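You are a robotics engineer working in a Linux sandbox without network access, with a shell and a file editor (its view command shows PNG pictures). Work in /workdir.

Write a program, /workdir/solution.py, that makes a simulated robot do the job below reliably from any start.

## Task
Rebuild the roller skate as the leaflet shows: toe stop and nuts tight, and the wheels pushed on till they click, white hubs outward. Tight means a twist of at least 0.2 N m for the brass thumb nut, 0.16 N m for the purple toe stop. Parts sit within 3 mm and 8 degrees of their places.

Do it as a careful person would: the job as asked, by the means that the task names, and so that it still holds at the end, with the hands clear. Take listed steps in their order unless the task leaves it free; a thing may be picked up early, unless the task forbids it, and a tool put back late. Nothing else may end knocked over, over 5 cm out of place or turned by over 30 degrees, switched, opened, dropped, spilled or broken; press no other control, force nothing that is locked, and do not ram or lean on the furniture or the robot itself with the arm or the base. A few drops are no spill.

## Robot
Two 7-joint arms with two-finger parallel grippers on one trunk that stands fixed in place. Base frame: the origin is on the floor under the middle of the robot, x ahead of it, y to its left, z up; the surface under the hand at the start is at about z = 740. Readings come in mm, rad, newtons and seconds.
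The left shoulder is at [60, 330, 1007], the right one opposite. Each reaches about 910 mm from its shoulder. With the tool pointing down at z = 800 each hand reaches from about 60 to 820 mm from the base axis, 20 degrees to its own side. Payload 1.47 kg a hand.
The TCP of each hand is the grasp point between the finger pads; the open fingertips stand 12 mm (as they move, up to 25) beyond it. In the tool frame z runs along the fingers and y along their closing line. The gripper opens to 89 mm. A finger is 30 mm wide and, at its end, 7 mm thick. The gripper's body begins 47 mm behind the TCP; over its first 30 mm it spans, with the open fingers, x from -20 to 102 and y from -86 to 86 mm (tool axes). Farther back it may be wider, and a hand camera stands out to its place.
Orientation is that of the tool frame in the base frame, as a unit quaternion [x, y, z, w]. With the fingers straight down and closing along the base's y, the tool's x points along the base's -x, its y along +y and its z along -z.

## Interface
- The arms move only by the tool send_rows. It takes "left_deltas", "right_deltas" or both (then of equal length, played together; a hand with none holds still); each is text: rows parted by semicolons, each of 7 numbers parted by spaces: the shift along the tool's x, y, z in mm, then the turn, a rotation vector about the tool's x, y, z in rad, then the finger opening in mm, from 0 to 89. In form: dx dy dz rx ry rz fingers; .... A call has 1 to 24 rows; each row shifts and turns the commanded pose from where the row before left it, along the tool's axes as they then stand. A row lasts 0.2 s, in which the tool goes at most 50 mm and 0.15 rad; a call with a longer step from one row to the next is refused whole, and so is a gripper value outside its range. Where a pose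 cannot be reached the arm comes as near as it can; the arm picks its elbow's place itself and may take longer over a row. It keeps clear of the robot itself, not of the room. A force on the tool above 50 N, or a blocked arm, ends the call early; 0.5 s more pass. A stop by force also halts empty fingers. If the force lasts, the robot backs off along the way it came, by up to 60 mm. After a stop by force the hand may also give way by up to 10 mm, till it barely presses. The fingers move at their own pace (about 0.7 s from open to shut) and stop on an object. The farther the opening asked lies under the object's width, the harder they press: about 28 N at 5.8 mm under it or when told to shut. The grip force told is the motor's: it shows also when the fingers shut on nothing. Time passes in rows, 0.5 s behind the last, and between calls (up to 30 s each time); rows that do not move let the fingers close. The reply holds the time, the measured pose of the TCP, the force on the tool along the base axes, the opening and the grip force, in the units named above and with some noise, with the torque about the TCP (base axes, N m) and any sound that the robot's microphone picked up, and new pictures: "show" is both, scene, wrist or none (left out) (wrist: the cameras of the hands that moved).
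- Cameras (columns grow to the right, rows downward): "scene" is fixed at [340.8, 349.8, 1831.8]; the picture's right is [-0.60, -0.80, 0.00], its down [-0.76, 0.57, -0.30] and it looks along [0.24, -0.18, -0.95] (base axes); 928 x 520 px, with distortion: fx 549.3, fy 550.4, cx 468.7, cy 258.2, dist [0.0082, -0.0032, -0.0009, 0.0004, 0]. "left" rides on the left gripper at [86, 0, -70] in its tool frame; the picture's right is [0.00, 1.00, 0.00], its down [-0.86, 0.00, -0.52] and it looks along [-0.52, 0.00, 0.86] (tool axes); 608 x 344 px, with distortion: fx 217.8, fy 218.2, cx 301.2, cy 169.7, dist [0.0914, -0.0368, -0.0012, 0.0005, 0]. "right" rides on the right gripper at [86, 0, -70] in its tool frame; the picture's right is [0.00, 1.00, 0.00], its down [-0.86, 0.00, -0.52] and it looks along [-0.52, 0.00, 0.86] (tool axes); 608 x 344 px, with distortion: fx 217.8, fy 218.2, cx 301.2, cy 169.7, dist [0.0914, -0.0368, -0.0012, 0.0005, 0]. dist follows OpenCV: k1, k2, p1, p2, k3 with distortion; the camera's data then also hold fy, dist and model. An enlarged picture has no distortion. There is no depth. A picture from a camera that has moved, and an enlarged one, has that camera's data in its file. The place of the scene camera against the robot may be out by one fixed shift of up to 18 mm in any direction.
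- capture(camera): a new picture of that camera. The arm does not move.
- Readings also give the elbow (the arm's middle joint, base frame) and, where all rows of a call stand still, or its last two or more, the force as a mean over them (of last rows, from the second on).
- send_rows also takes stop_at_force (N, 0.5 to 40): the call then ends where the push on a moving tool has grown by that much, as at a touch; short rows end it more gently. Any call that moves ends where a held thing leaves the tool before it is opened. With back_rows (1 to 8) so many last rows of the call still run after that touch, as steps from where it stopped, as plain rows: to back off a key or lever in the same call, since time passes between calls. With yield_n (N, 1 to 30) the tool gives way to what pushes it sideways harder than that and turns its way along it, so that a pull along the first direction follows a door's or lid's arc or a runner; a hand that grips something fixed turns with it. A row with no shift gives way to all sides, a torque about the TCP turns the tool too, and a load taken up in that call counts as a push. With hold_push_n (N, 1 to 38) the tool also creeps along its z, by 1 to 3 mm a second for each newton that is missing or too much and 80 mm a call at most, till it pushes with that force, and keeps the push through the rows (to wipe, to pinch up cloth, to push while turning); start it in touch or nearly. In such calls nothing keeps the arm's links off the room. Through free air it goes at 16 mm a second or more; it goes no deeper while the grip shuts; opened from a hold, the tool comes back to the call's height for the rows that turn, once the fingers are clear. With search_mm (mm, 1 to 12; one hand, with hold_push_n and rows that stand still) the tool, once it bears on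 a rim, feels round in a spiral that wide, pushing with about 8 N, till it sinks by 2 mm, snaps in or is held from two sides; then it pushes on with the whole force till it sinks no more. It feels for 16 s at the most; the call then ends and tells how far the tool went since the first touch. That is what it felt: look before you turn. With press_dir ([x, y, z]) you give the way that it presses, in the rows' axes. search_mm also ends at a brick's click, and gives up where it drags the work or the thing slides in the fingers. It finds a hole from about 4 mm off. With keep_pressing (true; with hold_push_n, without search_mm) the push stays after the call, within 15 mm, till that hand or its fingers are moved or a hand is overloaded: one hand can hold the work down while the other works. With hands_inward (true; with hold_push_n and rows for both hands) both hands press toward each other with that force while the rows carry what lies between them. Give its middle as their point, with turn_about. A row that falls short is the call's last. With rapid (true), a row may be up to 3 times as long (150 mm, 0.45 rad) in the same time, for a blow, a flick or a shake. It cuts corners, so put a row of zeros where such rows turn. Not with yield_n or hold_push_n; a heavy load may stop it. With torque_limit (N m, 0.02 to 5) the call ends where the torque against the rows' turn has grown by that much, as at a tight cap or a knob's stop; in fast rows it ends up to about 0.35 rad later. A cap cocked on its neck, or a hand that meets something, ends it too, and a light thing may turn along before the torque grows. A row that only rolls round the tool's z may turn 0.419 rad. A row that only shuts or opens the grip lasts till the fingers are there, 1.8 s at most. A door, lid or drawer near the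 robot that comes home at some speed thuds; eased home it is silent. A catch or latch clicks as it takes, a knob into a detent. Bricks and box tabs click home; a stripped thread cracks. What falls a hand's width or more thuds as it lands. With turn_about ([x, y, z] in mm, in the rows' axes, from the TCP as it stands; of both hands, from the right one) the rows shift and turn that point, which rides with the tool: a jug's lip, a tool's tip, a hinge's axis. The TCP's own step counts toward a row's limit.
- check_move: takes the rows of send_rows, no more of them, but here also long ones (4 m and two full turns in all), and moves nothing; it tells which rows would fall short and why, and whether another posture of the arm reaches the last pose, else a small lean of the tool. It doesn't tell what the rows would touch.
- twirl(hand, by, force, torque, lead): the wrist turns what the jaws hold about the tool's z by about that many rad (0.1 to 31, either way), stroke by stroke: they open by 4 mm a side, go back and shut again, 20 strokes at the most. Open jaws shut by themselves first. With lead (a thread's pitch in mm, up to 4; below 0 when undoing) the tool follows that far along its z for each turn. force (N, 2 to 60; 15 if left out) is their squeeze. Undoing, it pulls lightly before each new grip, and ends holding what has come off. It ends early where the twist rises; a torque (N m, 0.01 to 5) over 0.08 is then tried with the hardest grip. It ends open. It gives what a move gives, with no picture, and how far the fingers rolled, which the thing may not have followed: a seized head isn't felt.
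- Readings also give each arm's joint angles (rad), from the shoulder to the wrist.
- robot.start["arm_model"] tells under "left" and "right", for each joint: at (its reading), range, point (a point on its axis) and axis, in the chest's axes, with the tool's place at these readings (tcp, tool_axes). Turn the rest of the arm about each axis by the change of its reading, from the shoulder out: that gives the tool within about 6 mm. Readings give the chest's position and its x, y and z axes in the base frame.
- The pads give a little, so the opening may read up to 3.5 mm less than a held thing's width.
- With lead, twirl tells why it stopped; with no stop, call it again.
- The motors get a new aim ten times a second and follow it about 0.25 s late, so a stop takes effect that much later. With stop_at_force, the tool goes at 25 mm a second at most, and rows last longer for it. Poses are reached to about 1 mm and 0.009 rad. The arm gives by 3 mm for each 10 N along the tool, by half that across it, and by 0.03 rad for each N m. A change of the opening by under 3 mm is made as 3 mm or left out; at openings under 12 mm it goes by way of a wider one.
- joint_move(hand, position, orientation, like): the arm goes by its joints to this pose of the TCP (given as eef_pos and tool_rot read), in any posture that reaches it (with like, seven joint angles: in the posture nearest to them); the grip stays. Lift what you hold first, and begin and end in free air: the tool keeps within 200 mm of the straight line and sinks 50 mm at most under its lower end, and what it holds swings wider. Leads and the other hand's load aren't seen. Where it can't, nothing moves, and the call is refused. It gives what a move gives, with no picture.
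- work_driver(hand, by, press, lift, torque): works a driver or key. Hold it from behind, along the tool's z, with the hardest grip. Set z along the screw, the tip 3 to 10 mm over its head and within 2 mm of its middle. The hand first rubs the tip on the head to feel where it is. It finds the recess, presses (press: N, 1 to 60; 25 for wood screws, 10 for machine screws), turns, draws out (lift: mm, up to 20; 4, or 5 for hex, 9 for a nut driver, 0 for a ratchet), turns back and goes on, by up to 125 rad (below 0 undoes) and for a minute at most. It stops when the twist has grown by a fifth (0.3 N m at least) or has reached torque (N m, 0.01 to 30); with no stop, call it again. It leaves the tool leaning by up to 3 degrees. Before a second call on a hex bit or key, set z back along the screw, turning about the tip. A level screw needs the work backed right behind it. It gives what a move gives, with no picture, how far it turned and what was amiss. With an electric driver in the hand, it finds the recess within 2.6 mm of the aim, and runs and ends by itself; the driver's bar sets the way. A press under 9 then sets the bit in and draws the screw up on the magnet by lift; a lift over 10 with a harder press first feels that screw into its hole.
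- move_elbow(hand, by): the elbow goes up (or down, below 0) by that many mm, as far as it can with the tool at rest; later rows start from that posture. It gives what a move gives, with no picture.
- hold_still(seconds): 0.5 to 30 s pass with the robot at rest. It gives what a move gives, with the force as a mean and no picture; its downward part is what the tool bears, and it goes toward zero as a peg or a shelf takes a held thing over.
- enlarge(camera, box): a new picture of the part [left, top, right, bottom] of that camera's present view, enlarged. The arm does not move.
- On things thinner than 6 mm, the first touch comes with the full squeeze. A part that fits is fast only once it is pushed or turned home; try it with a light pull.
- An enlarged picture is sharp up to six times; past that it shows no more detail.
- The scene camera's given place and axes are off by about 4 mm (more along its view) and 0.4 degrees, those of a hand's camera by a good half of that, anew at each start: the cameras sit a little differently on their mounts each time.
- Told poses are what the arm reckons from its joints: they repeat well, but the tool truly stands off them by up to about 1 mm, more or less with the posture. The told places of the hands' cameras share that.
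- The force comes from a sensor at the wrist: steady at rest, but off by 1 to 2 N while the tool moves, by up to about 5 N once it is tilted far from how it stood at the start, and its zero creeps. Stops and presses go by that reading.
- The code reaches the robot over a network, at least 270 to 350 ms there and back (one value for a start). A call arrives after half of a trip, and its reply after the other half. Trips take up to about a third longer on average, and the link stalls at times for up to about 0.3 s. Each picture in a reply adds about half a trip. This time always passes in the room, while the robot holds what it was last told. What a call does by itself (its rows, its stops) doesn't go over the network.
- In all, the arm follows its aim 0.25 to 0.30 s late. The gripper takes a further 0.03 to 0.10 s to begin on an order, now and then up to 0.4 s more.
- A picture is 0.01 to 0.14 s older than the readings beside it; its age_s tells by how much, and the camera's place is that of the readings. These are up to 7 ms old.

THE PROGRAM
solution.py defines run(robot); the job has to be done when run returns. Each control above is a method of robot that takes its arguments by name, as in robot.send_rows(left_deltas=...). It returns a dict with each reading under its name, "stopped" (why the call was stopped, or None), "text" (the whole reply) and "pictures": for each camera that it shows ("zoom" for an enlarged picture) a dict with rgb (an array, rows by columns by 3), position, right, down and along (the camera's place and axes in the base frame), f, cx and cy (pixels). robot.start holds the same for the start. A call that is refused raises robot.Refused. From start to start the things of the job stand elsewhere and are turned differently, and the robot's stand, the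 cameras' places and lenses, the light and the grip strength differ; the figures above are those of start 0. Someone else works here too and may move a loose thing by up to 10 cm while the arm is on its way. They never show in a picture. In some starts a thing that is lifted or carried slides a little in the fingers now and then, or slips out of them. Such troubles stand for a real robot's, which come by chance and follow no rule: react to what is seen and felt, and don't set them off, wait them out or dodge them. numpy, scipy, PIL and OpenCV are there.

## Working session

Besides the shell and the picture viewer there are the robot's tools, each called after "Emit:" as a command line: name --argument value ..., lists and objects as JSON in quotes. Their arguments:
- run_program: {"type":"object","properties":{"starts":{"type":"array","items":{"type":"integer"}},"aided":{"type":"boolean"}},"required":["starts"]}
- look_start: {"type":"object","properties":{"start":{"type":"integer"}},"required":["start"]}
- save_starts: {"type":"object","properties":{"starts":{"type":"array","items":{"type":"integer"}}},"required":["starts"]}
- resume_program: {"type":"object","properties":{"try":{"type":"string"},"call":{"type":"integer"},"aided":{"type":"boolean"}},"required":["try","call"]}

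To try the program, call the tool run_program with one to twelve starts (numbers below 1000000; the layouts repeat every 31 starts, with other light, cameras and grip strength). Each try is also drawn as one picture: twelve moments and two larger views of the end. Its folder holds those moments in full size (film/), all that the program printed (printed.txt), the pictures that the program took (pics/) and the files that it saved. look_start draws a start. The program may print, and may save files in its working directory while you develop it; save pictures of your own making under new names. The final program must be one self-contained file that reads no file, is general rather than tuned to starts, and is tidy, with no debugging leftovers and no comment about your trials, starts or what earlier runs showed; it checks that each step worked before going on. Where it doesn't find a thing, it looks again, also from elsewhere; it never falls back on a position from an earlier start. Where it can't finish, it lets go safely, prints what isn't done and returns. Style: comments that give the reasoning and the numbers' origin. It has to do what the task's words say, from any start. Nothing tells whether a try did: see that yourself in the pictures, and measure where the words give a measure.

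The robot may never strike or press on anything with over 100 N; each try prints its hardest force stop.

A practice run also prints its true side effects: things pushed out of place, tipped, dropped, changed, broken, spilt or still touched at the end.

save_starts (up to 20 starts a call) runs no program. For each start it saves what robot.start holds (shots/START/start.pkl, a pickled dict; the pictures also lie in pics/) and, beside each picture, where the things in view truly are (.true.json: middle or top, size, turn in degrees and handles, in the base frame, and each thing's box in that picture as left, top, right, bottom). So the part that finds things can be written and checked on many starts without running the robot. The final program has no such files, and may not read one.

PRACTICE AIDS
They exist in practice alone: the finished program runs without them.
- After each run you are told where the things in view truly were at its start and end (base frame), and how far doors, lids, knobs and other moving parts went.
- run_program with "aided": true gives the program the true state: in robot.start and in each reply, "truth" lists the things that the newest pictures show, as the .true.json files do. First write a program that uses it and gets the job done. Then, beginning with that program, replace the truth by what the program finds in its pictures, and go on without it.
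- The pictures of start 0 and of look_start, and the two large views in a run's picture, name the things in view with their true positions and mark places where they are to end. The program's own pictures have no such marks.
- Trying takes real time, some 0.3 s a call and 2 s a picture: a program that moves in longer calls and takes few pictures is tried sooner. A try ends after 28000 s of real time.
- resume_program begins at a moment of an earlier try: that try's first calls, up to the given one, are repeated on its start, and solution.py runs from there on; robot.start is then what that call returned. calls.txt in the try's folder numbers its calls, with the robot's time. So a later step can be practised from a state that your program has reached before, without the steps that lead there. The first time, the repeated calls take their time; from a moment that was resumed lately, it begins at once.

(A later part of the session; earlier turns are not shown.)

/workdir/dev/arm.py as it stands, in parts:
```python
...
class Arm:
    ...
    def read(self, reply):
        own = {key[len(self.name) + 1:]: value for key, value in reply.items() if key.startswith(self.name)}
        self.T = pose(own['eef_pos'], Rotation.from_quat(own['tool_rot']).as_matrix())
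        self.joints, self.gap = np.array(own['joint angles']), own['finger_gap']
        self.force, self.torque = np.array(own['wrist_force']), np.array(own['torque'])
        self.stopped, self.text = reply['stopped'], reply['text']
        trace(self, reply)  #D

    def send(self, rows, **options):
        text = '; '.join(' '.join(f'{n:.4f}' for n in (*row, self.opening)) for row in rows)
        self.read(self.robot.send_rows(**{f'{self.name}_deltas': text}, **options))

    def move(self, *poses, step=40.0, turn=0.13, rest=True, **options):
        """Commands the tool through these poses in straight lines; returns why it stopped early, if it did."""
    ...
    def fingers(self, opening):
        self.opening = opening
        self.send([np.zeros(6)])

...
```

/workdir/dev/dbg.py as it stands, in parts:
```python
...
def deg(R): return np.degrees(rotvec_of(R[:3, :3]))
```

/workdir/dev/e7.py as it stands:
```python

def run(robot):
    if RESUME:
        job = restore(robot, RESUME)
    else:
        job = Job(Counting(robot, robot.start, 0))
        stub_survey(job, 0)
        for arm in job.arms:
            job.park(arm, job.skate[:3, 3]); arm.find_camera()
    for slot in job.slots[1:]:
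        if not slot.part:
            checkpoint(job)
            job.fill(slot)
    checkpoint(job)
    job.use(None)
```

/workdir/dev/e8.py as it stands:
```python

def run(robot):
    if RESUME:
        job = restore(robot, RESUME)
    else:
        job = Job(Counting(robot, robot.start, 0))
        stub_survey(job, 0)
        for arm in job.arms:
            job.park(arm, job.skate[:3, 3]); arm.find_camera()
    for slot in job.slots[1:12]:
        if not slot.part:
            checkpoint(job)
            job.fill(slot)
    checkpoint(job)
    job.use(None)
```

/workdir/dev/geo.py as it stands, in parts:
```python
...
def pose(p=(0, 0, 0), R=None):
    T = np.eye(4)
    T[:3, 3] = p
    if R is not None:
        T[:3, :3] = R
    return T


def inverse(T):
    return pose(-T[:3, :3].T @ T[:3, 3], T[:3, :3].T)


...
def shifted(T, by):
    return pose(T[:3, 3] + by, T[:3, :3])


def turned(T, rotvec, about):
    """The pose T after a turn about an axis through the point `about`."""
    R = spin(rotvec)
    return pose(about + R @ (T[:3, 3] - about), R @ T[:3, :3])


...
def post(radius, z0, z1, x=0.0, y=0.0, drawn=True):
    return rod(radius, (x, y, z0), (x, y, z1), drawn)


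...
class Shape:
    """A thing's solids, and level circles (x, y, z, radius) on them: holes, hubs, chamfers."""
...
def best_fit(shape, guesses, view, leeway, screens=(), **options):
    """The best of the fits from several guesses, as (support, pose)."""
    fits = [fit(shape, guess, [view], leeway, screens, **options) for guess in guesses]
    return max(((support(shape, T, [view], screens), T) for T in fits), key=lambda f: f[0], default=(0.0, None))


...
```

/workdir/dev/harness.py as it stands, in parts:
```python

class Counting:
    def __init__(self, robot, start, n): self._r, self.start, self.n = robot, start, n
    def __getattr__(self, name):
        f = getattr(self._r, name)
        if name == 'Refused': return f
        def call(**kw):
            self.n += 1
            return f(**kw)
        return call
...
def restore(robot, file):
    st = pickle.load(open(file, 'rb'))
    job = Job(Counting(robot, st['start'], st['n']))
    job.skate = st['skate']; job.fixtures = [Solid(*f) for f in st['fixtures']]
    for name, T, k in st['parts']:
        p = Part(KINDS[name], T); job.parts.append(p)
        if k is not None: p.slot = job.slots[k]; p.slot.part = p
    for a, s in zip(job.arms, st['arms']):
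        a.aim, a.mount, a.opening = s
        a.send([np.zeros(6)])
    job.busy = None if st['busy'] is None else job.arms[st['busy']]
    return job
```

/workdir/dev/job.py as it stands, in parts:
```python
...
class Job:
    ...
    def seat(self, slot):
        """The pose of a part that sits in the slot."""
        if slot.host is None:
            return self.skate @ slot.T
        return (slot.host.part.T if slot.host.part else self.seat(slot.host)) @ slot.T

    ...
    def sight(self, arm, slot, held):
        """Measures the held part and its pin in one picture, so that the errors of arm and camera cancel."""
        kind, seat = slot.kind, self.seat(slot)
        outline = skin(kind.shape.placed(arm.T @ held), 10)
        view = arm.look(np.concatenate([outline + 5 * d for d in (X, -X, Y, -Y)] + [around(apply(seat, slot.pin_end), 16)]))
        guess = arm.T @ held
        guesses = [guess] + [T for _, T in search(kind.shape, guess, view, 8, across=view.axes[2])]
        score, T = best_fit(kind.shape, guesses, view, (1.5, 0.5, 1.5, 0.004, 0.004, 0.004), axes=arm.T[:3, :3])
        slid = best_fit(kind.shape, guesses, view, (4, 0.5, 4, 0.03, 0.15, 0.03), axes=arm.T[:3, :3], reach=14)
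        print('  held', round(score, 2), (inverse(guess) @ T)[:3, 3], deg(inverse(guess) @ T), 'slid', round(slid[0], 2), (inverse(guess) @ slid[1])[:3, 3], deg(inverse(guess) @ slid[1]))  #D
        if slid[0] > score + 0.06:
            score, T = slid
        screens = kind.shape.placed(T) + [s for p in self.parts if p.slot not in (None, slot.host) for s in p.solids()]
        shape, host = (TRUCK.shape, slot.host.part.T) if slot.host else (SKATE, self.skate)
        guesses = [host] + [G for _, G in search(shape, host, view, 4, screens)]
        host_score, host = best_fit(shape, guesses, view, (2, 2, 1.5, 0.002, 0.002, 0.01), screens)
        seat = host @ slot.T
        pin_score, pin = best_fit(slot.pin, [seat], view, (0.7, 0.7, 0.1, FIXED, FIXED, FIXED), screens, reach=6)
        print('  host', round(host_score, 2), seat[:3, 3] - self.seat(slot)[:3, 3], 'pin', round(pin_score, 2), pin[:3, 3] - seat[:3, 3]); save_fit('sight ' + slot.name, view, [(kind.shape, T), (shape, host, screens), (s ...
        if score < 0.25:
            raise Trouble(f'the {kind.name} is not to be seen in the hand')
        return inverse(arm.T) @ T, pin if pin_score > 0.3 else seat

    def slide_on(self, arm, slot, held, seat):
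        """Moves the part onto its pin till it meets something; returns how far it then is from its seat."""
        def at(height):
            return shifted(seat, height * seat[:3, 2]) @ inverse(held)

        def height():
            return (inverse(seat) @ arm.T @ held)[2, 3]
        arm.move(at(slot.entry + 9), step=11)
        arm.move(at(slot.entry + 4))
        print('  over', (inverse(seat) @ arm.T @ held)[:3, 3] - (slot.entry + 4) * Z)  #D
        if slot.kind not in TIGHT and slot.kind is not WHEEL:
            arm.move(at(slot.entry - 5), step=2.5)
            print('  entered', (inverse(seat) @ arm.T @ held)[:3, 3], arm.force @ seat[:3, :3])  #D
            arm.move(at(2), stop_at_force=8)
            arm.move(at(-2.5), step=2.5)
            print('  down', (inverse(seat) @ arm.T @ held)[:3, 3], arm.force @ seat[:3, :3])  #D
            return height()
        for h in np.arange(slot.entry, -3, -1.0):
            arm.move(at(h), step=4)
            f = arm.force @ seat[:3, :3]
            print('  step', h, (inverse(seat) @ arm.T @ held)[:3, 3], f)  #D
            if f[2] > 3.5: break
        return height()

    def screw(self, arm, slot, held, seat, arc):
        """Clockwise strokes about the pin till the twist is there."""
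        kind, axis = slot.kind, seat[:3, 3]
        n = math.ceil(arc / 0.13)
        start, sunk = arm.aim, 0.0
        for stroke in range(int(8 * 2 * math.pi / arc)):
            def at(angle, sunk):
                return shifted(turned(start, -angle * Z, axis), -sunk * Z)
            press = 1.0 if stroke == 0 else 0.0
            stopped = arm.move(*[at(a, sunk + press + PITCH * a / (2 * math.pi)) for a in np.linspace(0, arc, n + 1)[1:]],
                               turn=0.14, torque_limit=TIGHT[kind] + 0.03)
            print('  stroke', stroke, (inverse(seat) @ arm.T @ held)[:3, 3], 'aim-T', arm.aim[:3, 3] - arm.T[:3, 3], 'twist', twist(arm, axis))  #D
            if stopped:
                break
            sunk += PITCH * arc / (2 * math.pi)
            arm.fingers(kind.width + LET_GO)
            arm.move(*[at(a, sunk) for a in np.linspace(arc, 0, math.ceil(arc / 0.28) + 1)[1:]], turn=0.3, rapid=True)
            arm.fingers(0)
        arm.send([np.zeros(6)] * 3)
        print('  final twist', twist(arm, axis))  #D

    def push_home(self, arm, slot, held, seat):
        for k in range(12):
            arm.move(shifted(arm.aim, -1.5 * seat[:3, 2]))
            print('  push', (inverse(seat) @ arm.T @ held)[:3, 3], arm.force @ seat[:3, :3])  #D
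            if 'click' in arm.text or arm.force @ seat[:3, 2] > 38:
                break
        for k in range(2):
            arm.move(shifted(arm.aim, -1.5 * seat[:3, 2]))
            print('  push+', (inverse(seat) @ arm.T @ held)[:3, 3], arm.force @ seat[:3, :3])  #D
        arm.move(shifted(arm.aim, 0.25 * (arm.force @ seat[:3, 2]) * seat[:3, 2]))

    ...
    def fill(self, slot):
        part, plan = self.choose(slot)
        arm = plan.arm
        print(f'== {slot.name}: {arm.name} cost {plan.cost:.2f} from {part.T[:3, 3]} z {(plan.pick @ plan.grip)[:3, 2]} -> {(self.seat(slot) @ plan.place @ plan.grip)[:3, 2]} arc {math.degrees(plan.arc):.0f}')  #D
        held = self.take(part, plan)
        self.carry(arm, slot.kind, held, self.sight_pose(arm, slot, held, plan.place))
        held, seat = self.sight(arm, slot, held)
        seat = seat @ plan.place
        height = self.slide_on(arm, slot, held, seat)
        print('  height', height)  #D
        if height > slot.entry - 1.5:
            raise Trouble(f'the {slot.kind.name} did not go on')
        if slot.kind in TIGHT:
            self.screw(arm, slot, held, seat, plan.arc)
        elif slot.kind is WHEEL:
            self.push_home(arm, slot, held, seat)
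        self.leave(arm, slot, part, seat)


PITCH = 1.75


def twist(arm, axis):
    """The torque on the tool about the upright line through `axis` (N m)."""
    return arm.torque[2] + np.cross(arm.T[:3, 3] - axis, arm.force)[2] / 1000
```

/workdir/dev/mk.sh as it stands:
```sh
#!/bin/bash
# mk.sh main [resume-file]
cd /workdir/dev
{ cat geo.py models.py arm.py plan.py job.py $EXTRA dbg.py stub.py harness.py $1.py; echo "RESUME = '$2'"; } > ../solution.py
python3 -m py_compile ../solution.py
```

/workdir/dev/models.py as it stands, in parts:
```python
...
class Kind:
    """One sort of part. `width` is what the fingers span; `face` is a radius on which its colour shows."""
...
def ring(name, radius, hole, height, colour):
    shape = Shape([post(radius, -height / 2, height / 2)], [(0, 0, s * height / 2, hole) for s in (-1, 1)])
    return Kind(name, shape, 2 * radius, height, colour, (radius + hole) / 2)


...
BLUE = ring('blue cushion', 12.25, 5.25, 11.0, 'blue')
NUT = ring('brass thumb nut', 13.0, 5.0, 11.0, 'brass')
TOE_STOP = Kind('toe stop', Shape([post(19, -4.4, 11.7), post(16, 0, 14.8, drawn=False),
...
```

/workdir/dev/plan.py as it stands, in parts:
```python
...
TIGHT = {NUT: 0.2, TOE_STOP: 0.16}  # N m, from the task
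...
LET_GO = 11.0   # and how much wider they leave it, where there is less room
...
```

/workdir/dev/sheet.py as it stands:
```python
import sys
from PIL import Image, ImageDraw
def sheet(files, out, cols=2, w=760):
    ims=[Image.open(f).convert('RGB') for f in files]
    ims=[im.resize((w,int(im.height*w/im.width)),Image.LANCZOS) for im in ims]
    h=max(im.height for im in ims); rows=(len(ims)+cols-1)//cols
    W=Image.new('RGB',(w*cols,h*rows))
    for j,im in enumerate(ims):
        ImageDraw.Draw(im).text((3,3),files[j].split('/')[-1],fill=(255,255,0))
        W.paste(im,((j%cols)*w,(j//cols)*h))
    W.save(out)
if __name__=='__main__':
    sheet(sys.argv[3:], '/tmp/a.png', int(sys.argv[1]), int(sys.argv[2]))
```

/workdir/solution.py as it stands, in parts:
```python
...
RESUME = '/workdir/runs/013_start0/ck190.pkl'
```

```bash
cd /workdir/dev; python3 - <<'E'
s=open('models.py').read()
s=s.replace("NUT = ring('brass thumb nut', 13.0, 5.0, 11.0, 'brass')","""NUT = Kind('brass thumb nut', Shape([post(13.0, -4.5, 4.5), post(12.3, -5.5, 5.5, drawn=False)],  # knurl, flat faces
                                    [(0, 0, z, r) for z in (-5.5, 5.5) for r in (5.3, 12.3)]), 26.0, 11.0, 'brass', 9.0)""")
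open('models.py','w').write(s)
s=open('job.py').read()
a=s.index("    def screw(");b=s.index("    def push_home(")
s=s[:a]+'''    def screw(self, arm, slot, held, seat, arc):
        """Clockwise strokes about the pin till the twist is there."""
        kind, axis = slot.kind, seat[:3, 3]

        def at(angle, height):
            return shifted(turned(seat, -angle * Z, axis), height * Z) @ inverse(held)
        height = (inverse(seat) @ arm.T @ held)[2, 3]
        angles = np.linspace(0, arc, math.ceil(arc / 0.13) + 1)
        for stroke in range(int(9 * 2 * math.pi / arc)):
            heights = np.maximum(height - PITCH * angles / (2 * math.pi), 0.5)
            stopped = arm.move(*[at(a, h - 1) for a, h in zip(angles[1:], heights[1:])], turn=0.14, torque_limit=TIGHT[kind] + 0.03)
            print('  stroke', stroke, round(heights[-1], 2), (inverse(seat) @ arm.T @ held)[:3, 3], 'F', arm.force, 'twist', round(twist(arm, axis), 3), arm.gap)  #D
            if stopped:
                break
            height = heights[-1]
            arm.fingers(kind.width + LET_GO)
            arm.move(*[at(a, height) for a in np.linspace(arc, 0, math.ceil(arc / 0.28) + 1)[1:]], turn=0.3, rapid=True)
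            arm.fingers(0)
        print('  angle', deg(inverse(seat) @ arm.T @ held))  #D
        for k in range(8):
            tw = []
            for n in range(3):
                arm.send([np.zeros(6)]); tw.append(twist(arm, axis))
            print('  twist', np.array(tw), deg(inverse(seat) @ arm.T @ held), arm.force)  #D
            if np.mean(tw) > 0.36: break
            arm.move(turned(arm.aim, -0.05 * Z, axis))

'''+s[b:]
s=s.replace("PITCH = 1.75","PITCH = 1.5")
open('job.py','w').write(s)
s=open('e7.py').read()
open('e8.py','w').write(s.replace('job.slots[1:]','job.slots[1:14]'))
E
./mk.sh e8 /workdir/runs/014_start0/ck259.pkl
```

```text
(no output)
```

Emit:
resume_program --try "014_start0" --call 259 --aided true

```text
start 0: the program crashed; ended at 466 s after 17 calls; force stops 0; side effects: skate nut0 is still touched; picture: runs/015_start0/film.png
truly, at the start (base frame, mm): steel washer middle [690.0, 341.0, 760.0], turned -88.0 degrees; orange cushion middle [688.0, 396.0, 756.0], turned -88.0 degrees; blue cushion middle [686.0, 451.0, 755.0], turned -88.0 degrees; steel washer middle [684.0, 506.0, 760.0], turned -88.0 degrees; skate truck middle [580.0, 515.0, 773.0], turned 2.0 degrees; steel washer middle [753.0, -40.0, 760.0], turned -90.0 degrees; orange cushion middle [753.0, -95.0, 756.0], turned -90.0 degrees; blue cushion middle [753.0, -150.0, 755.0], turned -90.0 degrees; steel washer middle [754.0, -205.0, 760.0], turned -90.0 degrees; skate truck middle [650.0, -219.0, 773.0], turned 0.0 degrees; pink wheel middle [585.0, 334.0, 780.0], turned -65.0 degrees; pink wheel middle [583.0, 402.0, 780.0], turned -65.0 degrees; brass thumb nut middle [682.0, 564.0, 755.0], turned -88.0 degrees; pink wheel middle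 [648.0, -38.0, 780.0], turned -112.0 degrees; pink wheel middle [648.0, -106.0, 780.0], turned -112.0 degrees; brass thumb nut middle [754.0, -263.0, 755.0], turned -90.0 degrees
truly, at the end (base frame, mm): steel washer middle [760.0, 110.0, 946.0], turned -139.0 degrees; orange cushion middle [761.0, 110.0, 921.0], turned -130.0 degrees; blue cushion middle [760.0, 109.0, 938.0], turned -89.0 degrees; steel washer middle [761.0, 110.0, 912.0], turned -121.0 degrees; skate truck middle [663.0, 110.0, 926.0], turned 180.0 degrees; steel washer middle [676.0, 110.0, 946.0], turned -89.0 degrees; orange cushion middle [677.0, 110.0, 921.0], turned -90.0 degrees; blue cushion middle [676.0, 111.0, 938.0], turned -91.0 degrees; steel washer middle [677.0, 111.0, 912.0], turned -61.0 degrees; skate truck middle [772.0, 110.0, 926.0], turned 0.0 degrees; pink wheel middle [585.0, 334.0, 780.0], turned -73.0 degrees; pink wheel middle [583.0, 402.0, 780.0], turned -60.0 degrees; brass thumb nut middle [760.0, 110.0, 963.0], turned -59.0 degrees; pink wheel middle [648.0, -38.0, 780.0], turned -122.0 degrees; pink wheel middle [648.0, -106.0, 780.0], turned -62.0 degrees; brass thumb nut middle [754.0, -263.0, 755.0], turned -90.0 degrees
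.1  0.1] M[0.15 0.03 0.03] g37.6 q0.6 0.5 0.0 1.3 -0.1 0.8 0.2
442.8 r swing<park<use p[ 471.4 -412.6 1110.1] F[-0.2 -1.   0.5] M[0.12 0.05 0.01] g37.6 q-0.2 -0.6 -0.0 2.3 0.0 0.9 -0.0
444.8 l swing<take<fill p[ 677.5  562.2 1045.3] F[-0.2 -0.1  0.8] M[-0.02  0.05 -0.01] g37.6 q-0.4 0.2 0.0 1.9 -0.1 0.4 0.1
447.6 l move<take<fill p[677.  562.  800.6] F[ 0.  -0.2  0.6] M[0.   0.05 0.01] g45.6 q-0.3 0.6 -0.1 2.0 -0.1 -0.2 0.1
  pick brass thumb nut 0.55 [682.15 563.45 757.31] off [ 0.14 -0.48  1.81] [-0.  0. -0.]
450.0 l move<take<fill p[676.5 561.8 781.2] F[ 0.2 -0.1  0.5] M[-0.01  0.08  0.  ] g45.6 q-0.3 0.7 -0.1 2.0 -0.1 -0.3 0.1
451.6 l fingers<take<fill p[676.5 561.8 781.5] F[0.1 0.  0.7] M[-0.03  0.08 -0.01] g26.0 q-0.3 0.7 -0.1 2.0 -0.1 -0.3 0.1
456.8 l move<carry<fill p[ 742.8   88.9 1003.1] F[ 0.5 -0.2 -0.4] M[0.01 0.06 0.04] g26.0 q0.6 0.9 -0.1 0.8 -0.6 1.4 1.5
  held 0.61 [0.34 0.62 1.75] [-0.02  0.02 -0.  ] slid 0.6 [0.39 0.61 1.89] [-0.15 -0.46 -0.  ]
  host 0.82 [-0.67 -0.04  0.87] pin 0.88 [-0.   -0.14  0.  ]
459.4 l move<slide_on<fill p[756.2 105.  999.4] F[ 0.2 -0.1 -0.2] M[-0.01  0.03  0.  ] g26.0 q0.6 0.9 -0.1 0.8 -0.6 1.3 1.5
460.6 l move<slide_on<fill p[756.1 105.1 994.4] F[ 0.1  0.  -0.1] M[-0.02  0.04  0.01] g26.0 q0.6 0.9 -0.1 0.8 -0.6 1.3 1.5
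  over [ 0.26  0.32 -0.19]
461.9 l move<slide_on<fill p[756.1 105.  990.8] F[ 0.3  0.2 -0.1] M[-0.01  0.05  0.02] g25.6 q0.6 0.9 -0.1 0.8 -0.6 1.3 1.5
  step 11.0 [ 0.17  0.25 11.21] [ 0.35 -0.1  -0.1 ]
463.1 l move<slide_on<fill p[755.9 105.5 989.5] F[ 0.4  0.3 -0.3] M[0.   0.04 0.02] g25.6 q0.6 0.9 -0.1 0.8 -0.6 1.3 1.5
  step 10.0 [0.38 0.74 9.9 ] [ 0.49 -0.11 -0.3 ]
464.2 l move<slide_on<fill p[755.9 105.5 989.5] F[0.1 0.2 1.7] M[0.   0.07 0.02] g25.6 q0.6 0.9 -0.1 0.8 -0.6 1.3 1.5
  step 9.0 [0.41 0.68 9.9 ] [0.22 0.06 1.7 ]
465.4 l move<slide_on<fill p[755.9 105.4 989.5] F[-2.3  1.2  4.2] M[0.03 0.08 0.02] g25.6 q0.6 0.9 -0.1 0.8 -0.6 1.3 1.5
  step 8.0 [0.3  0.67 9.9 ] [-0.55  2.55  4.19]
  height 9.897783533422128
Traceback (most recent call last):
  File "solution.py", line 1224, in run
    job.fill(slot)
    ~~~~~~~~^^^^^^
  File "solution.py", line 1132, in fill
    raise Trouble(f'the {slot.kind.name} did not go on')
<run_path>.Trouble: the brass thumb nut did not go on
```

```bash
cd /workdir; grep -v '^[0-9.]* [lr] [a-z<_]* p\[[^s]*$' runs/015_start0/printed.txt | cut -c1-260; python3 dev/sheet.py 3 620 runs/015_start0/f0*.jpg
```

```text
CHECKPOINT 261
== rear brass thumb nut: left cost 4.12 from [682.   563.93 755.5 ] z [ 0.6   0.24 -0.77] -> [ 0.41  0.49 -0.77] arc 130
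  pick brass thumb nut 0.55 [682.15 563.45 757.31] off [ 0.14 -0.48  1.81] [-0.  0. -0.]
  held 0.61 [0.34 0.62 1.75] [-0.02  0.02 -0.  ] slid 0.6 [0.39 0.61 1.89] [-0.15 -0.46 -0.  ]
  host 0.82 [-0.67 -0.04  0.87] pin 0.88 [-0.   -0.14  0.  ]
  over [ 0.26  0.32 -0.19]
  step 11.0 [ 0.17  0.25 11.21] [ 0.35 -0.1  -0.1 ]
  step 10.0 [0.38 0.74 9.9 ] [ 0.49 -0.11 -0.3 ]
  step 9.0 [0.41 0.68 9.9 ] [0.22 0.06 1.7 ]
  step 8.0 [0.3  0.67 9.9 ] [-0.55  2.55  4.19]
  height 9.897783533422128
Traceback (most recent call last):
  File "solution.py", line 1224, in run
    job.fill(slot)
    ~~~~~~~~^^^^^^
  File "solution.py", line 1132, in fill
    raise Trouble(f'the {slot.kind.name} did not go on')
<run_path>.Trouble: the brass thumb nut did not go on
```

View /tmp/a.png

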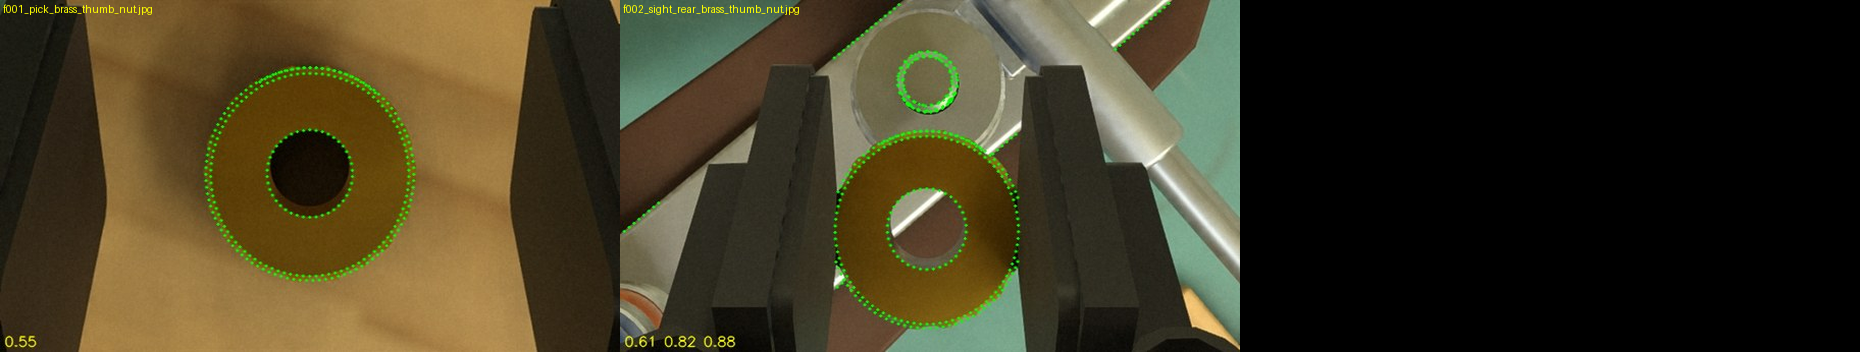

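```bash
cd /workdir/dev; python3 - <<'E'
s=open('models.py').read()
s=s.replace("Shape([post(13.0, -4.5, 4.5), post(12.3","Shape([post(13.1, -4.5, 4.5), post(12.3")
open('models.py','w').write(s)
s=open('job.py').read()
s=s.replace("score, T = best_fit(kind.shape, guesses, view, (1.5, 0.5, 1.5, 0.004, 0.004, 0.004), axes=arm.T[:3, :3])","score, T = best_fit(kind.shape, guesses, view, (1.5, 1.5, 0.15, 0.004, 0.004, 0.004), axes=view.axes.T)")
s=s.replace('''        for h in np.arange(slot.entry, -3, -1.0):
''','''        if slot.kind in TIGHT:
            arm.move(shifted(at(slot.entry + 1), X * (2.0 if slot.name.startswith('front') else 0)))
            arm.send([np.zeros(6)] * 2, hold_push_n=6, search_mm=3, press_dir=(-seat[:3, 2] @ arm.T[:3, :3]).round(4).tolist())
            print('  searched', (inverse(seat) @ arm.T @ held)[:3, 3], arm.force, arm.text)  #D
            arm.aim = arm.T
            arm.send([np.zeros(6)] * 2)
            print('  rest', (inverse(seat) @ arm.T @ held)[:3, 3], arm.force)  #D
            return height()
        for h in np.arange(slot.entry, -3, -1.0):
''')
open('job.py','w').write(s)
E
./mk.sh e8 /workdir/runs/014_start0/ck259.pkl
```

```text
(no output)
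```

Emit:
resume_program --try "014_start0" --call 259 --aided true

```text
start 0: the program crashed; ended at 718 s after 130 calls; force stops 0; side effects: skate nut1 is still touched; picture: runs/016_start0/film.png
truly, at the start (base frame, mm): steel washer middle [690.0, 341.0, 760.0], turned -88.0 degrees; orange cushion middle [688.0, 396.0, 756.0], turned -88.0 degrees; blue cushion middle [686.0, 451.0, 755.0], turned -88.0 degrees; steel washer middle [684.0, 506.0, 760.0], turned -88.0 degrees; skate truck middle [580.0, 515.0, 773.0], turned 2.0 degrees; steel washer middle [753.0, -40.0, 760.0], turned -90.0 degrees; orange cushion middle [753.0, -95.0, 756.0], turned -90.0 degrees; blue cushion middle [753.0, -150.0, 755.0], turned -90.0 degrees; steel washer middle [754.0, -205.0, 760.0], turned -90.0 degrees; skate truck middle [650.0, -219.0, 773.0], turned 0.0 degrees; pink wheel middle [585.0, 334.0, 780.0], turned -65.0 degrees; pink wheel middle [583.0, 402.0, 780.0], turned -65.0 degrees; brass thumb nut middle [682.0, 564.0, 755.0], turned -88.0 degrees; pink wheel middle [648.0, -38.0, 780.0], turned -112.0 degrees; pink wheel middle [648.0, -106.0, 780.0], turned -112.0 degrees; brass thumb nut middle [754.0, -263.0, 755.0], turned -90.0 degrees
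truly, at the end (base frame, mm): steel washer middle [759.0, 110.0, 946.0], turned -141.0 degrees; orange cushion middle [761.0, 110.0, 921.0], turned -130.0 degrees; blue cushion middle [760.0, 109.0, 938.0], turned -90.0 degrees; steel washer middle [761.0, 110.0, 912.0], turned -121.0 degrees; skate truck middle [663.0, 110.0, 926.0], turned 180.0 degrees; steel washer middle [676.0, 110.0, 946.0], turned -89.0 degrees; orange cushion middle [677.0, 110.0, 921.0], turned -90.0 degrees; blue cushion middle [676.0, 111.0, 938.0], turned -91.0 degrees; steel washer middle [677.0, 111.0, 912.0], turned -61.0 degrees; skate truck middle [773.0, 109.0, 926.0], turned 0.0 degrees; pink wheel middle [585.0, 334.0, 780.0], turned -80.0 degrees; pink wheel middle [583.0, 402.0, 780.0], turned -76.0 degrees; brass thumb nut middle [760.0, 110.0, 954.0], turned -63.0 degrees; pink wheel middle [648.0, -38.0, 780.0], turned -118.0 degrees; pink wheel middle [648.0, -106.0, 780.0], turned -56.0 degrees; brass thumb nut middle [676.0, 110.0, 963.0], turned -10.0 degrees
59 [-0.   -0.29  0.  ]
710.9 r move<slide_on<fill p[676.6 101.7 998.4] F[ 0.3 -0.8 -1.1] M[0.16 0.07 0.  ] g26.4 q0.1 1.1 0.8 0.8 0.1 1.2 -1.3
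712.1 r move<slide_on<fill p[676.6 101.4 993.4] F[ 0.1 -0.7 -1. ] M[ 0.13  0.04 -0.03] g26.4 q0.1 1.1 0.8 0.8 0.1 1.2 -1.3
  over [-0.14  0.07  0.  ]
713.2 r move<slide_on<fill p[678.6 101.4 990.8] F[-0.5 -0.5 -0.4] M[ 0.19  0.08 -0.01] g26.4 q0.1 1.1 0.8 0.8 0.1 1.2 -1.3
716.5 r slide_on<fill p[677.  102.2 989.8] F[ 0.8  0.4 -0.1] M[ 0.21  0.05 -0.03] g25.6 q0.1 1.1 0.8 0.8 0.1 1.2 -1.3 the right tool went since the first touch: [0.0, -0.3, -0.1] stopped in row 2 (right hand): it sank and bears again, or is held from two sides; the commanded pose is now the measured one
  searched [ 0.86 -0.55 11.51] [ 0.8  0.4 -0.1] time: 716.5
left_eef_pos: [435.8, 517.1, 1109.8]
left_tool_rot: [0.943, 0.222, 0.24, -0.056]
left_wrist_force: [-0.4, 0.3, -0.1]
left_mean force: [-0.26, 0.18, -0.1]
left_torque: [-0.03, -0.05, -0.05]
left_finger_gap: 36.8
left_finger_force: 0.0
left_joint angles: [-0.456, -0.579, -0.005, 2.346, -0.005, 0.874, 0.003]
left_elbow: [-45.0, 278.8, 1280.9]
right_eef_pos: [677.0, 102.2, 989.8]
right_tool_rot: [0.589, 0.702, 0.259, -0.305]
right_wrist_force: [0.8, 0.4, -0.1]
right_mean force: [-2.71, -0.75, 3.84]
right_torque: [0.21, 0.05, -0.03]
right_finger_gap: 25.6
right_finger_force: 27.9
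right_joint angles: [0.08, 1.059, 0.813, 0.817, 0.103, 1.155, -1.318]
right_elbow: [329.1, -270.0, 1118.8]
right joints allow a turn about the tool's z of: [4.538, -1.92]
the right tool went since the first touch: [0.0, -0.3, -0.1]
chest position: [-0.1, 0.1, 1007.0]
chest axes: [[1.0, 0.0, 0.0], [0.0, 1.0, -0.0001], [0.0, 0.0001, 1.0]]
stopped in row 2 (right hand): it sank and bears again, or is held from two sides; the commanded pose is now the measured one
717.8 r slide_on<fill p[677.  102.2 989.8] F[ 0.6 -0.4 -0.3] M[ 0.19  0.07 -0.03] g25.6 q0.1 1.1 0.8 0.8 0.1 1.2 -1.3
  rest [ 0.85 -0.62 11.51] [ 0.6 -0.4 -0.3]
  height 11.506982221513638
Traceback (most recent call last):
  File "solution.py", line 1232, in run
    job.fill(slot)
    ~~~~~~~~^^^^^^
  File "solution.py", line 1140, in fill
    raise Trouble(f'the {slot.kind.name} did not go on')
<run_path>.Trouble: the brass thumb nut did not go on
```

```bash
cd /workdir; grep -v '^[0-9.]* [lr] [a-z<_]* p\[[^s]*$' runs/016_start0/printed.txt | cut -c1-400; python3 dev/sheet.py 3 620 runs/016_start0/f0*.jpg
```

```text
CHECKPOINT 261
== rear brass thumb nut: left cost 4.12 from [682.   563.93 755.5 ] z [ 0.6   0.24 -0.77] -> [ 0.41  0.49 -0.77] arc 130
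  pick brass thumb nut 0.52 [682.13 563.44 757.52] off [ 0.13 -0.49  2.02] [-0.  0. -0.]
  held 0.52 [0.32 0.26 0.17] [-0.01  0.06  0.  ] slid 0.61 [0.31 0.26 1.66] [-0.46  1.23  0.01]
  host 0.81 [-0.45 -0.06  0.88] pin 0.87 [ 0.01 -0.13  0.  ]
  over [ 0.56 -0.08  0.64]
471.7 l slide_on<fill p[756.4 105.4 988.5] F[-0.9  0.3 -0.2] M[0.01 0.03 0.01] g25.6 q0.6 0.9 -0.2 0.9 -0.6 1.3 1.5 the left tool went since the first touch: [-0.3, 0.0, -0.6] stopped in row 2 (left hand): it sank and bears again, or is held from two sides; the commanded pose is now the measured one
  searched [0.66 0.58 8.91] [-0.9  0.3 -0.2] time: 471.7
left_eef_pos: [756.4, 105.4, 988.5]
left_tool_rot: [0.848, 0.387, 0.327, -0.155]
left_wrist_force: [-0.9, 0.3, -0.2]
left_mean force: [0.66, -0.65, 5.12]
left_torque: [0.01, 0.03, 0.01]
left_finger_gap: 25.6
left_finger_force: 27.6
left_joint angles: [0.593, 0.888, -0.162, 0.864, -0.625, 1.285, 1.501]
left_elbow: [279.9, 192.0, 1151.8]
right_eef_pos: [471.5, -412.6, 1109.8]
right_tool_rot: [0.965, -0.093, 0.246, 0.023]
right_wrist_force: [0.1, -0.7, 0.0]
right_mean force: [0.13, -0.67, 0.11]
right_torque: [0.09, 0.06, 0.0]
right_finger_gap: 37.6
right_finger_force: 0.2
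right_joint angles: [-0.192, -0.578, -0.007, 2.346, 0.002, 0.874, -0.005]
right_elbow: [-54.0, -308.1, 1280.9]
left joints allow a turn about the tool's z of: [4.538, -1.571]
the left tool went since the first touch: [-0.3, 0.0, -0.6]
chest position: [-0.1, 0.0, 1007.0]
chest axes: [[1.0, 0.0, 0.0], [0.0, 1.0, 0.0], [0.0, 0.0, 1.0]]
stopped in row 2 (left hand): it sank and bears again, or is held from two sides; the commanded pose is now the measured one
  rest [0.66 0.58 8.91] [-0.2  0.3  0.4]
  height 8.907659571044082
  stroke 0 8.37 [-0.48 -0.01  8.82] F [-1.3 -0.3  3.9] twist 0.037 25.6
  stroke 1 7.82 [-0.88 -0.28  8.24] F [-1.7  0.   3.7] twist 0.038 26.8
  stroke 2 7.28 [-0.29  0.34  7.52] F [-3.9  2.   1.6] twist 0.049 26.8
  stroke 3 6.74 [-0.57 -0.07  6.94] F [-1.9  0.   3.2] twist -0.02 25.6
  stroke 4 6.2 [-0.55 -0.03  6.15] F [0.5 0.1 1.9] twist -0.023 26.8
  stroke 5 5.66 [-0.75 -0.03  5.77] F [-2.3  0.5  0.9] twist 0.012 26.0
  stroke 6 5.12 [-0.73 -0.58  5.15] F [ 0.6 -0.4  2.6] twist -0.002 26.0
  stroke 7 4.57 [-0.46  0.12  4.66] F [-2.5  0.4  1.7] twist 0.044 26.8
  stroke 8 4.03 [-0.34 -0.18  3.86] F [-1.1  0.6  2.2] twist 0.015 25.6
  stroke 9 3.49 [-1.07 -0.97  4.26] F [ 0.3 -0.5  3.2] twist 0.009 26.0
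  stroke 10 2.95 [-0.48  0.01  2.75] F [-3.9  1.3  3.4] twist 0.02 26.8
  stroke 11 2.41 [-0.44 -0.    2.23] F [-1.8  0.5  1.1] twist 0.029 25.6
  stroke 12 1.87 [-0.45 -0.53  1.33] F [-0.7 -0.5  2.6] twist -0.026 26.0
  stroke 13 1.32 [-0.24  0.11  1.02] F [-4.8  2.9  1.2] twist 0.023 26.8
  stroke 14 0.78 [-0.29  0.24  0.51] F [-4.6  3.2  1. ] twist 0.011 25.6
  stroke 15 0.5 [-0.78 -0.71 -0.25] F [-1.9 -0.8  2.5] twist 0.02 26.0
647.7 l move<screw<fill p[756.  111.7 979.2] F[2.9 0.2 0.3] M[ 0.06 -0.12  0.06] g26.0 q-0.0 0.5 0.4 1.7 -0.0 0.3 -0.3 stopped in row 13 (left hand): the torque grew by the amount asked; the commanded pose is now the measured one
  stroke 16 0.5 [ 0.44 -1.29 -0.41] F [2.9 0.2 0.3] twist 0.053 26.0
  angle [ -0.42  -0.97 -79.46]
  twist [0.07 0.08 0.12] [ -0.44  -0.91 -79.33] [ 3.3 -0.5  0.3]
  twist [0.21 0.2  0.16] [ -0.53  -0.9  -81.8 ] [ 1.3 -1.4  0.8]
  twist [0.26 0.23 0.18] [ -0.62  -0.63 -84.68] [ 1.7 -1.9  1. ]
  twist [0.19 0.19 0.18] [ -0.76  -0.65 -87.42] [ 0.4 -1.5  0.3]
  twist [0.21 0.17 0.14] [ -1.01  -0.8  -90.09] [ 1.9 -1.9  0.4]
  twist [0.26 0.26 0.17] [ -1.07  -0.56 -93.19] [ 2.1 -1.7  0.1]
  twist [0.19 0.15 0.12] [ -1.18  -0.93 -96.47] [ 3.3 -2.5  0.2]
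  twist [0.14 0.06 0.04] [ -1.15  -0.86 -99.28] [ 4.4 -2.5  0.4]
  seated 0.59 [-0.23 -0.4   1.1 ] [-2.26 -1.75 -0.  ]
CHECKPOINT 375
== front brass thumb nut: right cost 4.49 from [ 754.  -263.   755.5] z [ 0.75  0.14 -0.64] -> [-0.13  0.75 -0.64] arc 120
  pick brass thumb nut 0.56 [ 753.41 -262.84  757.03] off [-0.59  0.15  1.53] [-0. -0.  0.]
  held 0.6 [ 1.27 -0.67  0.58] [-0.01 -0.03 -0.  ] slid 0.67 [ 1.53 -0.63  1.75] [-0.11 -3.24  0.  ]
  host 0.61 [-1.56  0.78  0.28] pin 0.59 [-0.   -0.29  0.  ]
  over [-0.14  0.07  0.  ]
716.5 r slide_on<fill p[677.  102.2 989.8] F[ 0.8  0.4 -0.1] M[ 0.21  0.05 -0.03] g25.6 q0.1 1.1 0.8 0.8 0.1 1.2 -1.3 the right tool went since the first touch: [0.0, -0.3, -0.1] stopped in row 2 (right hand): it sank and bears again, or is held from two sides; the commanded pose is now the measured one
  searched [ 0.86 -0.55 11.51] [ 0.8  0.4 -0.1] time: 716.5
left_eef_pos: [435.8, 517.1, 1109.8]
left_tool_rot: [0.943, 0.222, 0.24, -0.056]
left_wrist_force: [-0.4, 0.3, -0.1]
left_mean force: [-0.26, 0.18, -0.1]
left_torque: [-0.03, -0.05, -0.05]
left_finger_gap: 36.8
left_finger_force: 0.0
left_joint angles: [-0.456, -0.579, -0.005, 2.346, -0.005, 0.874, 0.003]
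left_elbow: [-45.0, 278.8, 1280.9]
right_eef_pos: [677.0, 102.2, 989.8]
right_tool_rot: [0.589, 0.702, 0.259, -0.305]
right_wrist_force: [0.8, 0.4, -0.1]
right_mean force: [-2.71, -0.75, 3.84]
right_torque: [0.21, 0.05, -0.03]
right_finger_gap: 25.6
right_finger_force: 27.9
right_joint angles: [0.08, 1.059, 0.813, 0.817, 0.103, 1.155, -1.318]
right_elbow: [329.1, -270.0, 1118.8]
right joints allow a turn about the tool's z of: [4.538, -1.92]
the right tool went since the first touch: [0.0, -0.3, -0.1]
chest position: [-0.1, 0.1, 1007.0]
chest axes: [[1.0, 0.0, 0.0], [0.0, 1.0, -0.0001], [0.0, 0.0001, 1.0]]
stopped in row 2 (right hand): it sank and bears again, or is held from two sides; the commanded pose is now the measured one
  rest [ 0.85 -0.62 11.51] [ 0.6 -0.4 -0.3]
  height 11.506982221513638
Traceback (most recent call last):
  File "solution.py", line 1232, in run
    job.fill(slot)
    ~~~~~~~~^^^^^^
  File "solution.py", line 1140, in fill
    raise Trouble(f'the {slot.kind.name} did not go on')
<run_path>.Trouble: the brass thumb nut did not go on
```

View /tmp/a.png

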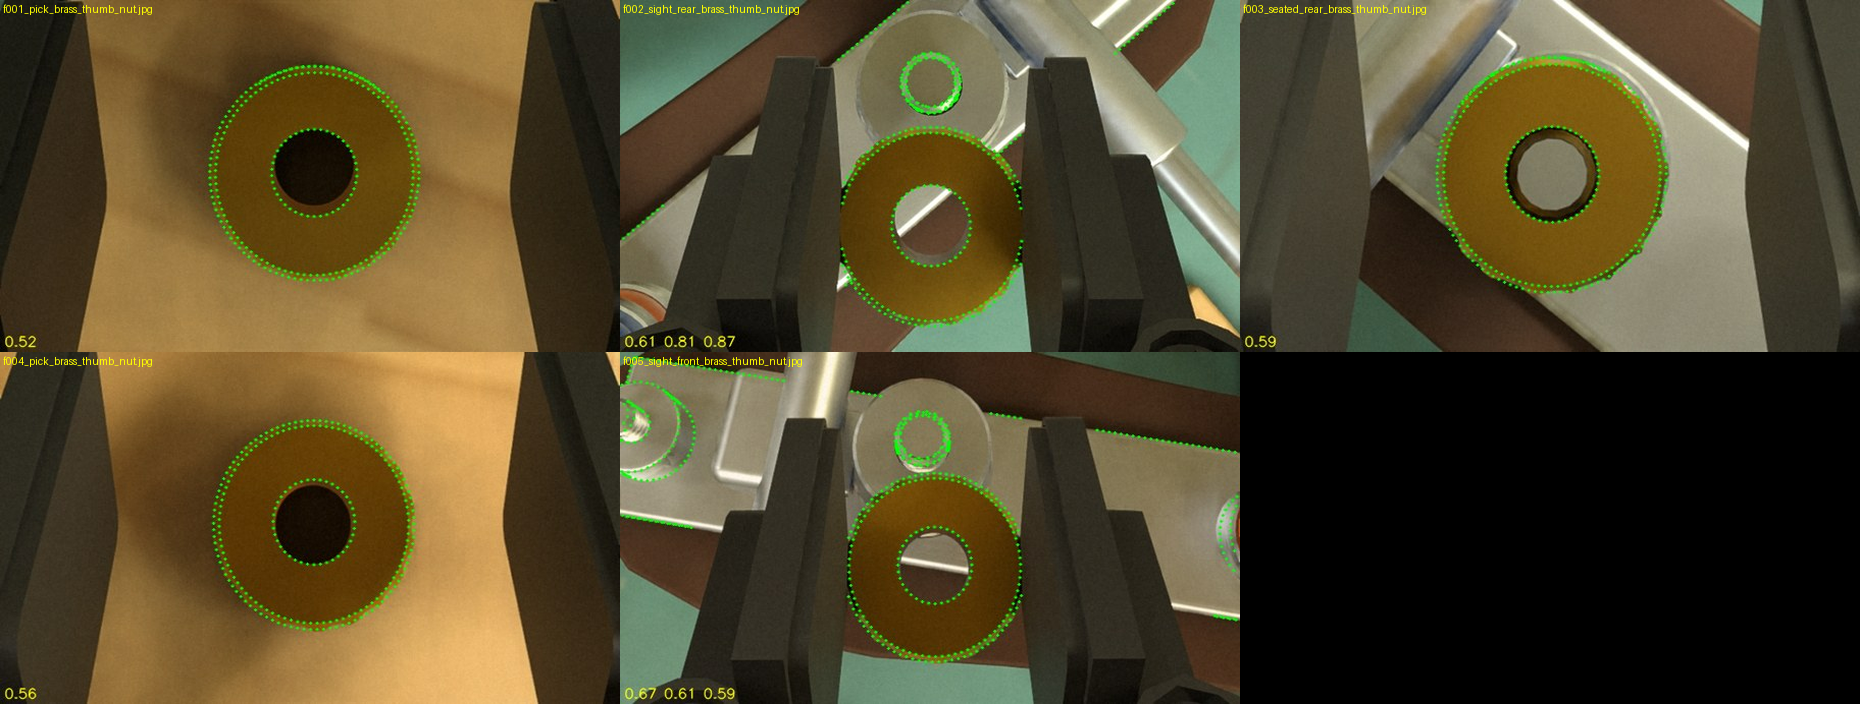

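```bash
cd /workdir; grep -n ' 64[0-9]\.\| 65[0-9]\.' runs/016_start0/calls.txt; cat > dev/e9.py <<'E'

def run(robot):
    job = restore(robot, RESUME)
    arm = job.arms[0]
    axis = np.array([760.35, 109.5, 0])
    seat = pose(axis)
    arm.aim = arm.T; arm.opening = 0
    arm.fingers(37)
    base = arm.aim
    for turn, limit in ((0.05, 0.25), (0.05, 0.3), (0.05, 0.35), (0.05, 0.4), (0.13, 0.3), (0.13, 0.35), (0.13, 0.4), (0.13, 0.45)):
        arm.move(*[turned(base, a * Z, axis) for a in (0.3, 0.6, 0.9)])
        arm.fingers(0)
        g = arm.gap; t0 = twist(arm, axis)
        s = arm.move(*[turned(base, a * Z, axis) for a in np.arange(0.9 - turn, -0.01, -turn)], torque_limit=limit, turn=0.14)
        print('  LADDER', turn, limit, 'gap', g, arm.gap, 'stopped', bool(s), 'turned', round(51.6 - deg(arm.T @ inverse(base))[2], 1), 'twist', round(t0, 3), round(twist(arm, axis), 3), arm.force)
        arm.fingers(37)
E
cd dev; sed -i 's/a.aim, a.mount, a.opening = s/a.aim, a.mount, a.opening = s\n        if HOLD: a.opening = 0 if robot.start[a.name + "_finger_force"] > 10 else robot.start[a.name + "_finger_gap"]/; s/^class Counting:/HOLD = False\nclass Counting:/' harness.py; sed -i 's/^def run(robot):/HOLD = True\ndef run(robot):/' e9.py; ./mk.sh e9 /workdir/runs/016_start0/ck261.pkl
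```

```text
338:338 643.0 s send_rows
339:339 644.3 s send_rows
340:340 647.7 s send_rows
341:341 648.8 s send_rows
342:342 650.0 s send_rows
343:343 651.2 s send_rows
344:344 652.5 s send_rows
345:345 653.7 s send_rows
346:346 654.9 s send_rows
347:347 656.1 s send_rows
348:348 657.2 s send_rows
349:349 658.4 s send_rows
350:350 659.5 s send_rows
```

Emit:
resume_program --try "016_start0" --call 341 --aided true

```text
start 0: the program ran to its end; ended at 722 s after 35 calls; force stops 0; side effects: none; picture: runs/017_start0/film.png
truly, at the start (base frame, mm): steel washer middle [690.0, 341.0, 760.0], turned -88.0 degrees; orange cushion middle [688.0, 396.0, 756.0], turned -88.0 degrees; blue cushion middle [686.0, 451.0, 755.0], turned -88.0 degrees; steel washer middle [684.0, 506.0, 760.0], turned -88.0 degrees; skate truck middle [580.0, 515.0, 773.0], turned 2.0 degrees; steel washer middle [753.0, -40.0, 760.0], turned -90.0 degrees; orange cushion middle [753.0, -95.0, 756.0], turned -90.0 degrees; blue cushion middle [753.0, -150.0, 755.0], turned -90.0 degrees; steel washer middle [754.0, -205.0, 760.0], turned -90.0 degrees; skate truck middle [650.0, -219.0, 773.0], turned 0.0 degrees; pink wheel middle [585.0, 334.0, 780.0], turned -65.0 degrees; pink wheel middle [583.0, 402.0, 780.0], turned -65.0 degrees; brass thumb nut middle [682.0, 564.0, 755.0], turned -88.0 degrees; pink wheel middle [648.0, -38.0, 780.0], turned -112.0 degrees; pink wheel middle [648.0, -106.0, 780.0], turned -112.0 degrees; brass thumb nut middle [754.0, -263.0, 755.0], turned -90.0 degrees
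truly, at the end (base frame, mm): steel washer middle [760.0, 110.0, 946.0], turned -142.0 degrees; orange cushion middle [761.0, 110.0, 921.0], turned -130.0 degrees; blue cushion middle [760.0, 110.0, 938.0], turned -91.0 degrees; steel washer middle [761.0, 110.0, 912.0], turned -121.0 degrees; skate truck middle [663.0, 110.0, 926.0], turned 180.0 degrees; steel washer middle [676.0, 110.0, 946.0], turned -89.0 degrees; orange cushion middle [677.0, 110.0, 921.0], turned -90.0 degrees; blue cushion middle [676.0, 111.0, 938.0], turned -91.0 degrees; steel washer middle [677.0, 111.0, 912.0], turned -61.0 degrees; skate truck middle [773.0, 109.0, 926.0], turned -1.0 degrees; pink wheel middle [585.0, 334.0, 780.0], turned -80.0 degrees; pink wheel middle [583.0, 402.0, 780.0], turned -76.0 degrees; brass thumb nut middle [760.0, 110.0, 954.0], turned -72.0 degrees; pink wheel middle [648.0, -38.0, 780.0], turned -122.0 degrees; pink wheel middle [648.0, -106.0, 780.0], turned -62.0 degrees; brass thumb nut middle [754.0, -263.0, 755.0], turned -90.0 degrees
 0.6 -0.5 1.5 -0.4 0.6 1.1
686.3 l move p[756.2 111.7 979.3] F[-0.1  0.9  0.6] M[-0.1   0.05  0.27] g26.0 q-0.0 0.5 0.4 1.7 -0.0 0.3 -0.3
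  LADDER 0.05 0.4 gap 26.8 26.0 stopped False turned 51.1 twist 0.022 0.266 [-0.1  0.9  0.6]
687.6 l fingers p[756.3 111.3 979. ] F[-0.3  0.1  0.1] M[-0.01 -0.02 -0.01] g36.8 q-0.0 0.5 0.4 1.7 -0.0 0.3 -0.3
690.4 l move p[755.9 107.7 980.1] F[-0.4  0.5 -0.1] M[-0.04 -0.05 -0.06] g36.8 q0.8 0.6 -0.5 1.5 -0.4 0.6 1.1
692.0 l fingers p[755.7 107.6 979.3] F[-1.2  0.4  0.6] M[0.   0.06 0.03] g26.8 q0.8 0.6 -0.5 1.5 -0.4 0.6 1.1
694.6 l move p[756.9 110.6 979.2] F[ 3.9 -0.6  0.1] M[-0.22 -0.1   0.05] g26.8 q0.1 0.5 0.2 1.7 -0.1 0.2 -0.1
  LADDER 0.13 0.3 gap 26.8 26.8 stopped False turned 44.5 twist 0.026 0.048 [ 3.9 -0.6  0.1]
696.0 l fingers p[756.3 111.2 979.2] F[-0.2  0.3 -0.1] M[-0.04 -0.02 -0.03] g36.4 q0.1 0.5 0.2 1.7 -0.1 0.2 -0.1
698.5 l move p[756.2 107.4 979.7] F[-0.2  0.   0.1] M[ 0.   -0.02 -0.02] g36.4 q0.8 0.6 -0.5 1.4 -0.4 0.6 1.1
700.0 l fingers p[755.8 107.6 978.9] F[-1.5  1.7  0.1] M[-0.02  0.   -0.02] g26.8 q0.8 0.6 -0.5 1.5 -0.4 0.6 1.1
702.5 l move p[757.3 110.6 979.1] F[ 4.1  0.6 -0.1] M[-0.09 -0.14  0.18] g26.8 q0.1 0.5 0.2 1.7 -0.1 0.2 -0.1
  LADDER 0.13 0.35 gap 26.8 26.8 stopped False turned 44.5 twist -0.031 0.174 [ 4.1  0.6 -0.1]
704.3 l fingers p[757.2 110.4 979.3] F[-0.6  0.2 -0.1] M[-0.02 -0.07 -0.01] g36.4 q0.1 0.5 0.2 1.7 -0.1 0.2 -0.1
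707.0 l move p[756.2 107.3 979.7] F[-0.1  0.3  0. ] M[-0.04  0.   -0.05] g36.4 q0.8 0.6 -0.6 1.4 -0.4 0.6 1.1
708.6 l fingers p[755.9 107.7 979.3] F[-1.1  1.1  0.1] M[0.01 0.   0.  ] g26.8 q0.8 0.6 -0.6 1.4 -0.4 0.6 1.1
711.2 l move p[757.2 110.8 979. ] F[ 4.7 -0.4 -0.2] M[-0.06 -0.19  0.24] g26.8 q0.1 0.5 0.2 1.7 -0.1 0.2 -0.1
  LADDER 0.13 0.4 gap 26.8 26.8 stopped False turned 44.4 twist -0.007 0.235 [ 4.7 -0.4 -0.2]
713.0 l fingers p[757.1 110.7 979.1] F[-0.4  0.  -0.2] M[ 0.   -0.04  0.  ] g36.8 q0.1 0.5 0.2 1.7 -0.1 0.2 -0.1
715.7 l move p[755.9 107.  979.4] F[-0.3  0.   0. ] M[ 0.   -0.02 -0.03] g36.8 q0.8 0.6 -0.6 1.5 -0.3 0.6 1.1
717.1 l fingers p[755.5 107.8 978.9] F[-1.3  1.   0.1] M[ 0.01 -0.03 -0.09] g26.8 q0.8 0.6 -0.6 1.5 -0.3 0.6 1.1
720.0 l move p[757.  110.7 979. ] F[ 3.7 -0.7 -0.2] M[-0.13 -0.11  0.2 ] g26.8 q0.1 0.5 0.2 1.7 -0.0 0.2 -0.1
  LADDER 0.13 0.45 gap 26.8 26.8 stopped False turned 44.2 twist -0.097 0.198 [ 3.7 -0.7 -0.2]
721.4 l fingers p[755.7 110.5 979. ] F[-0.6 -0.3  0. ] M[ 0.03 -0.05  0.02] g36.8 q0.1 0.5 0.2 1.7 -0.0 0.2 -0.1
```

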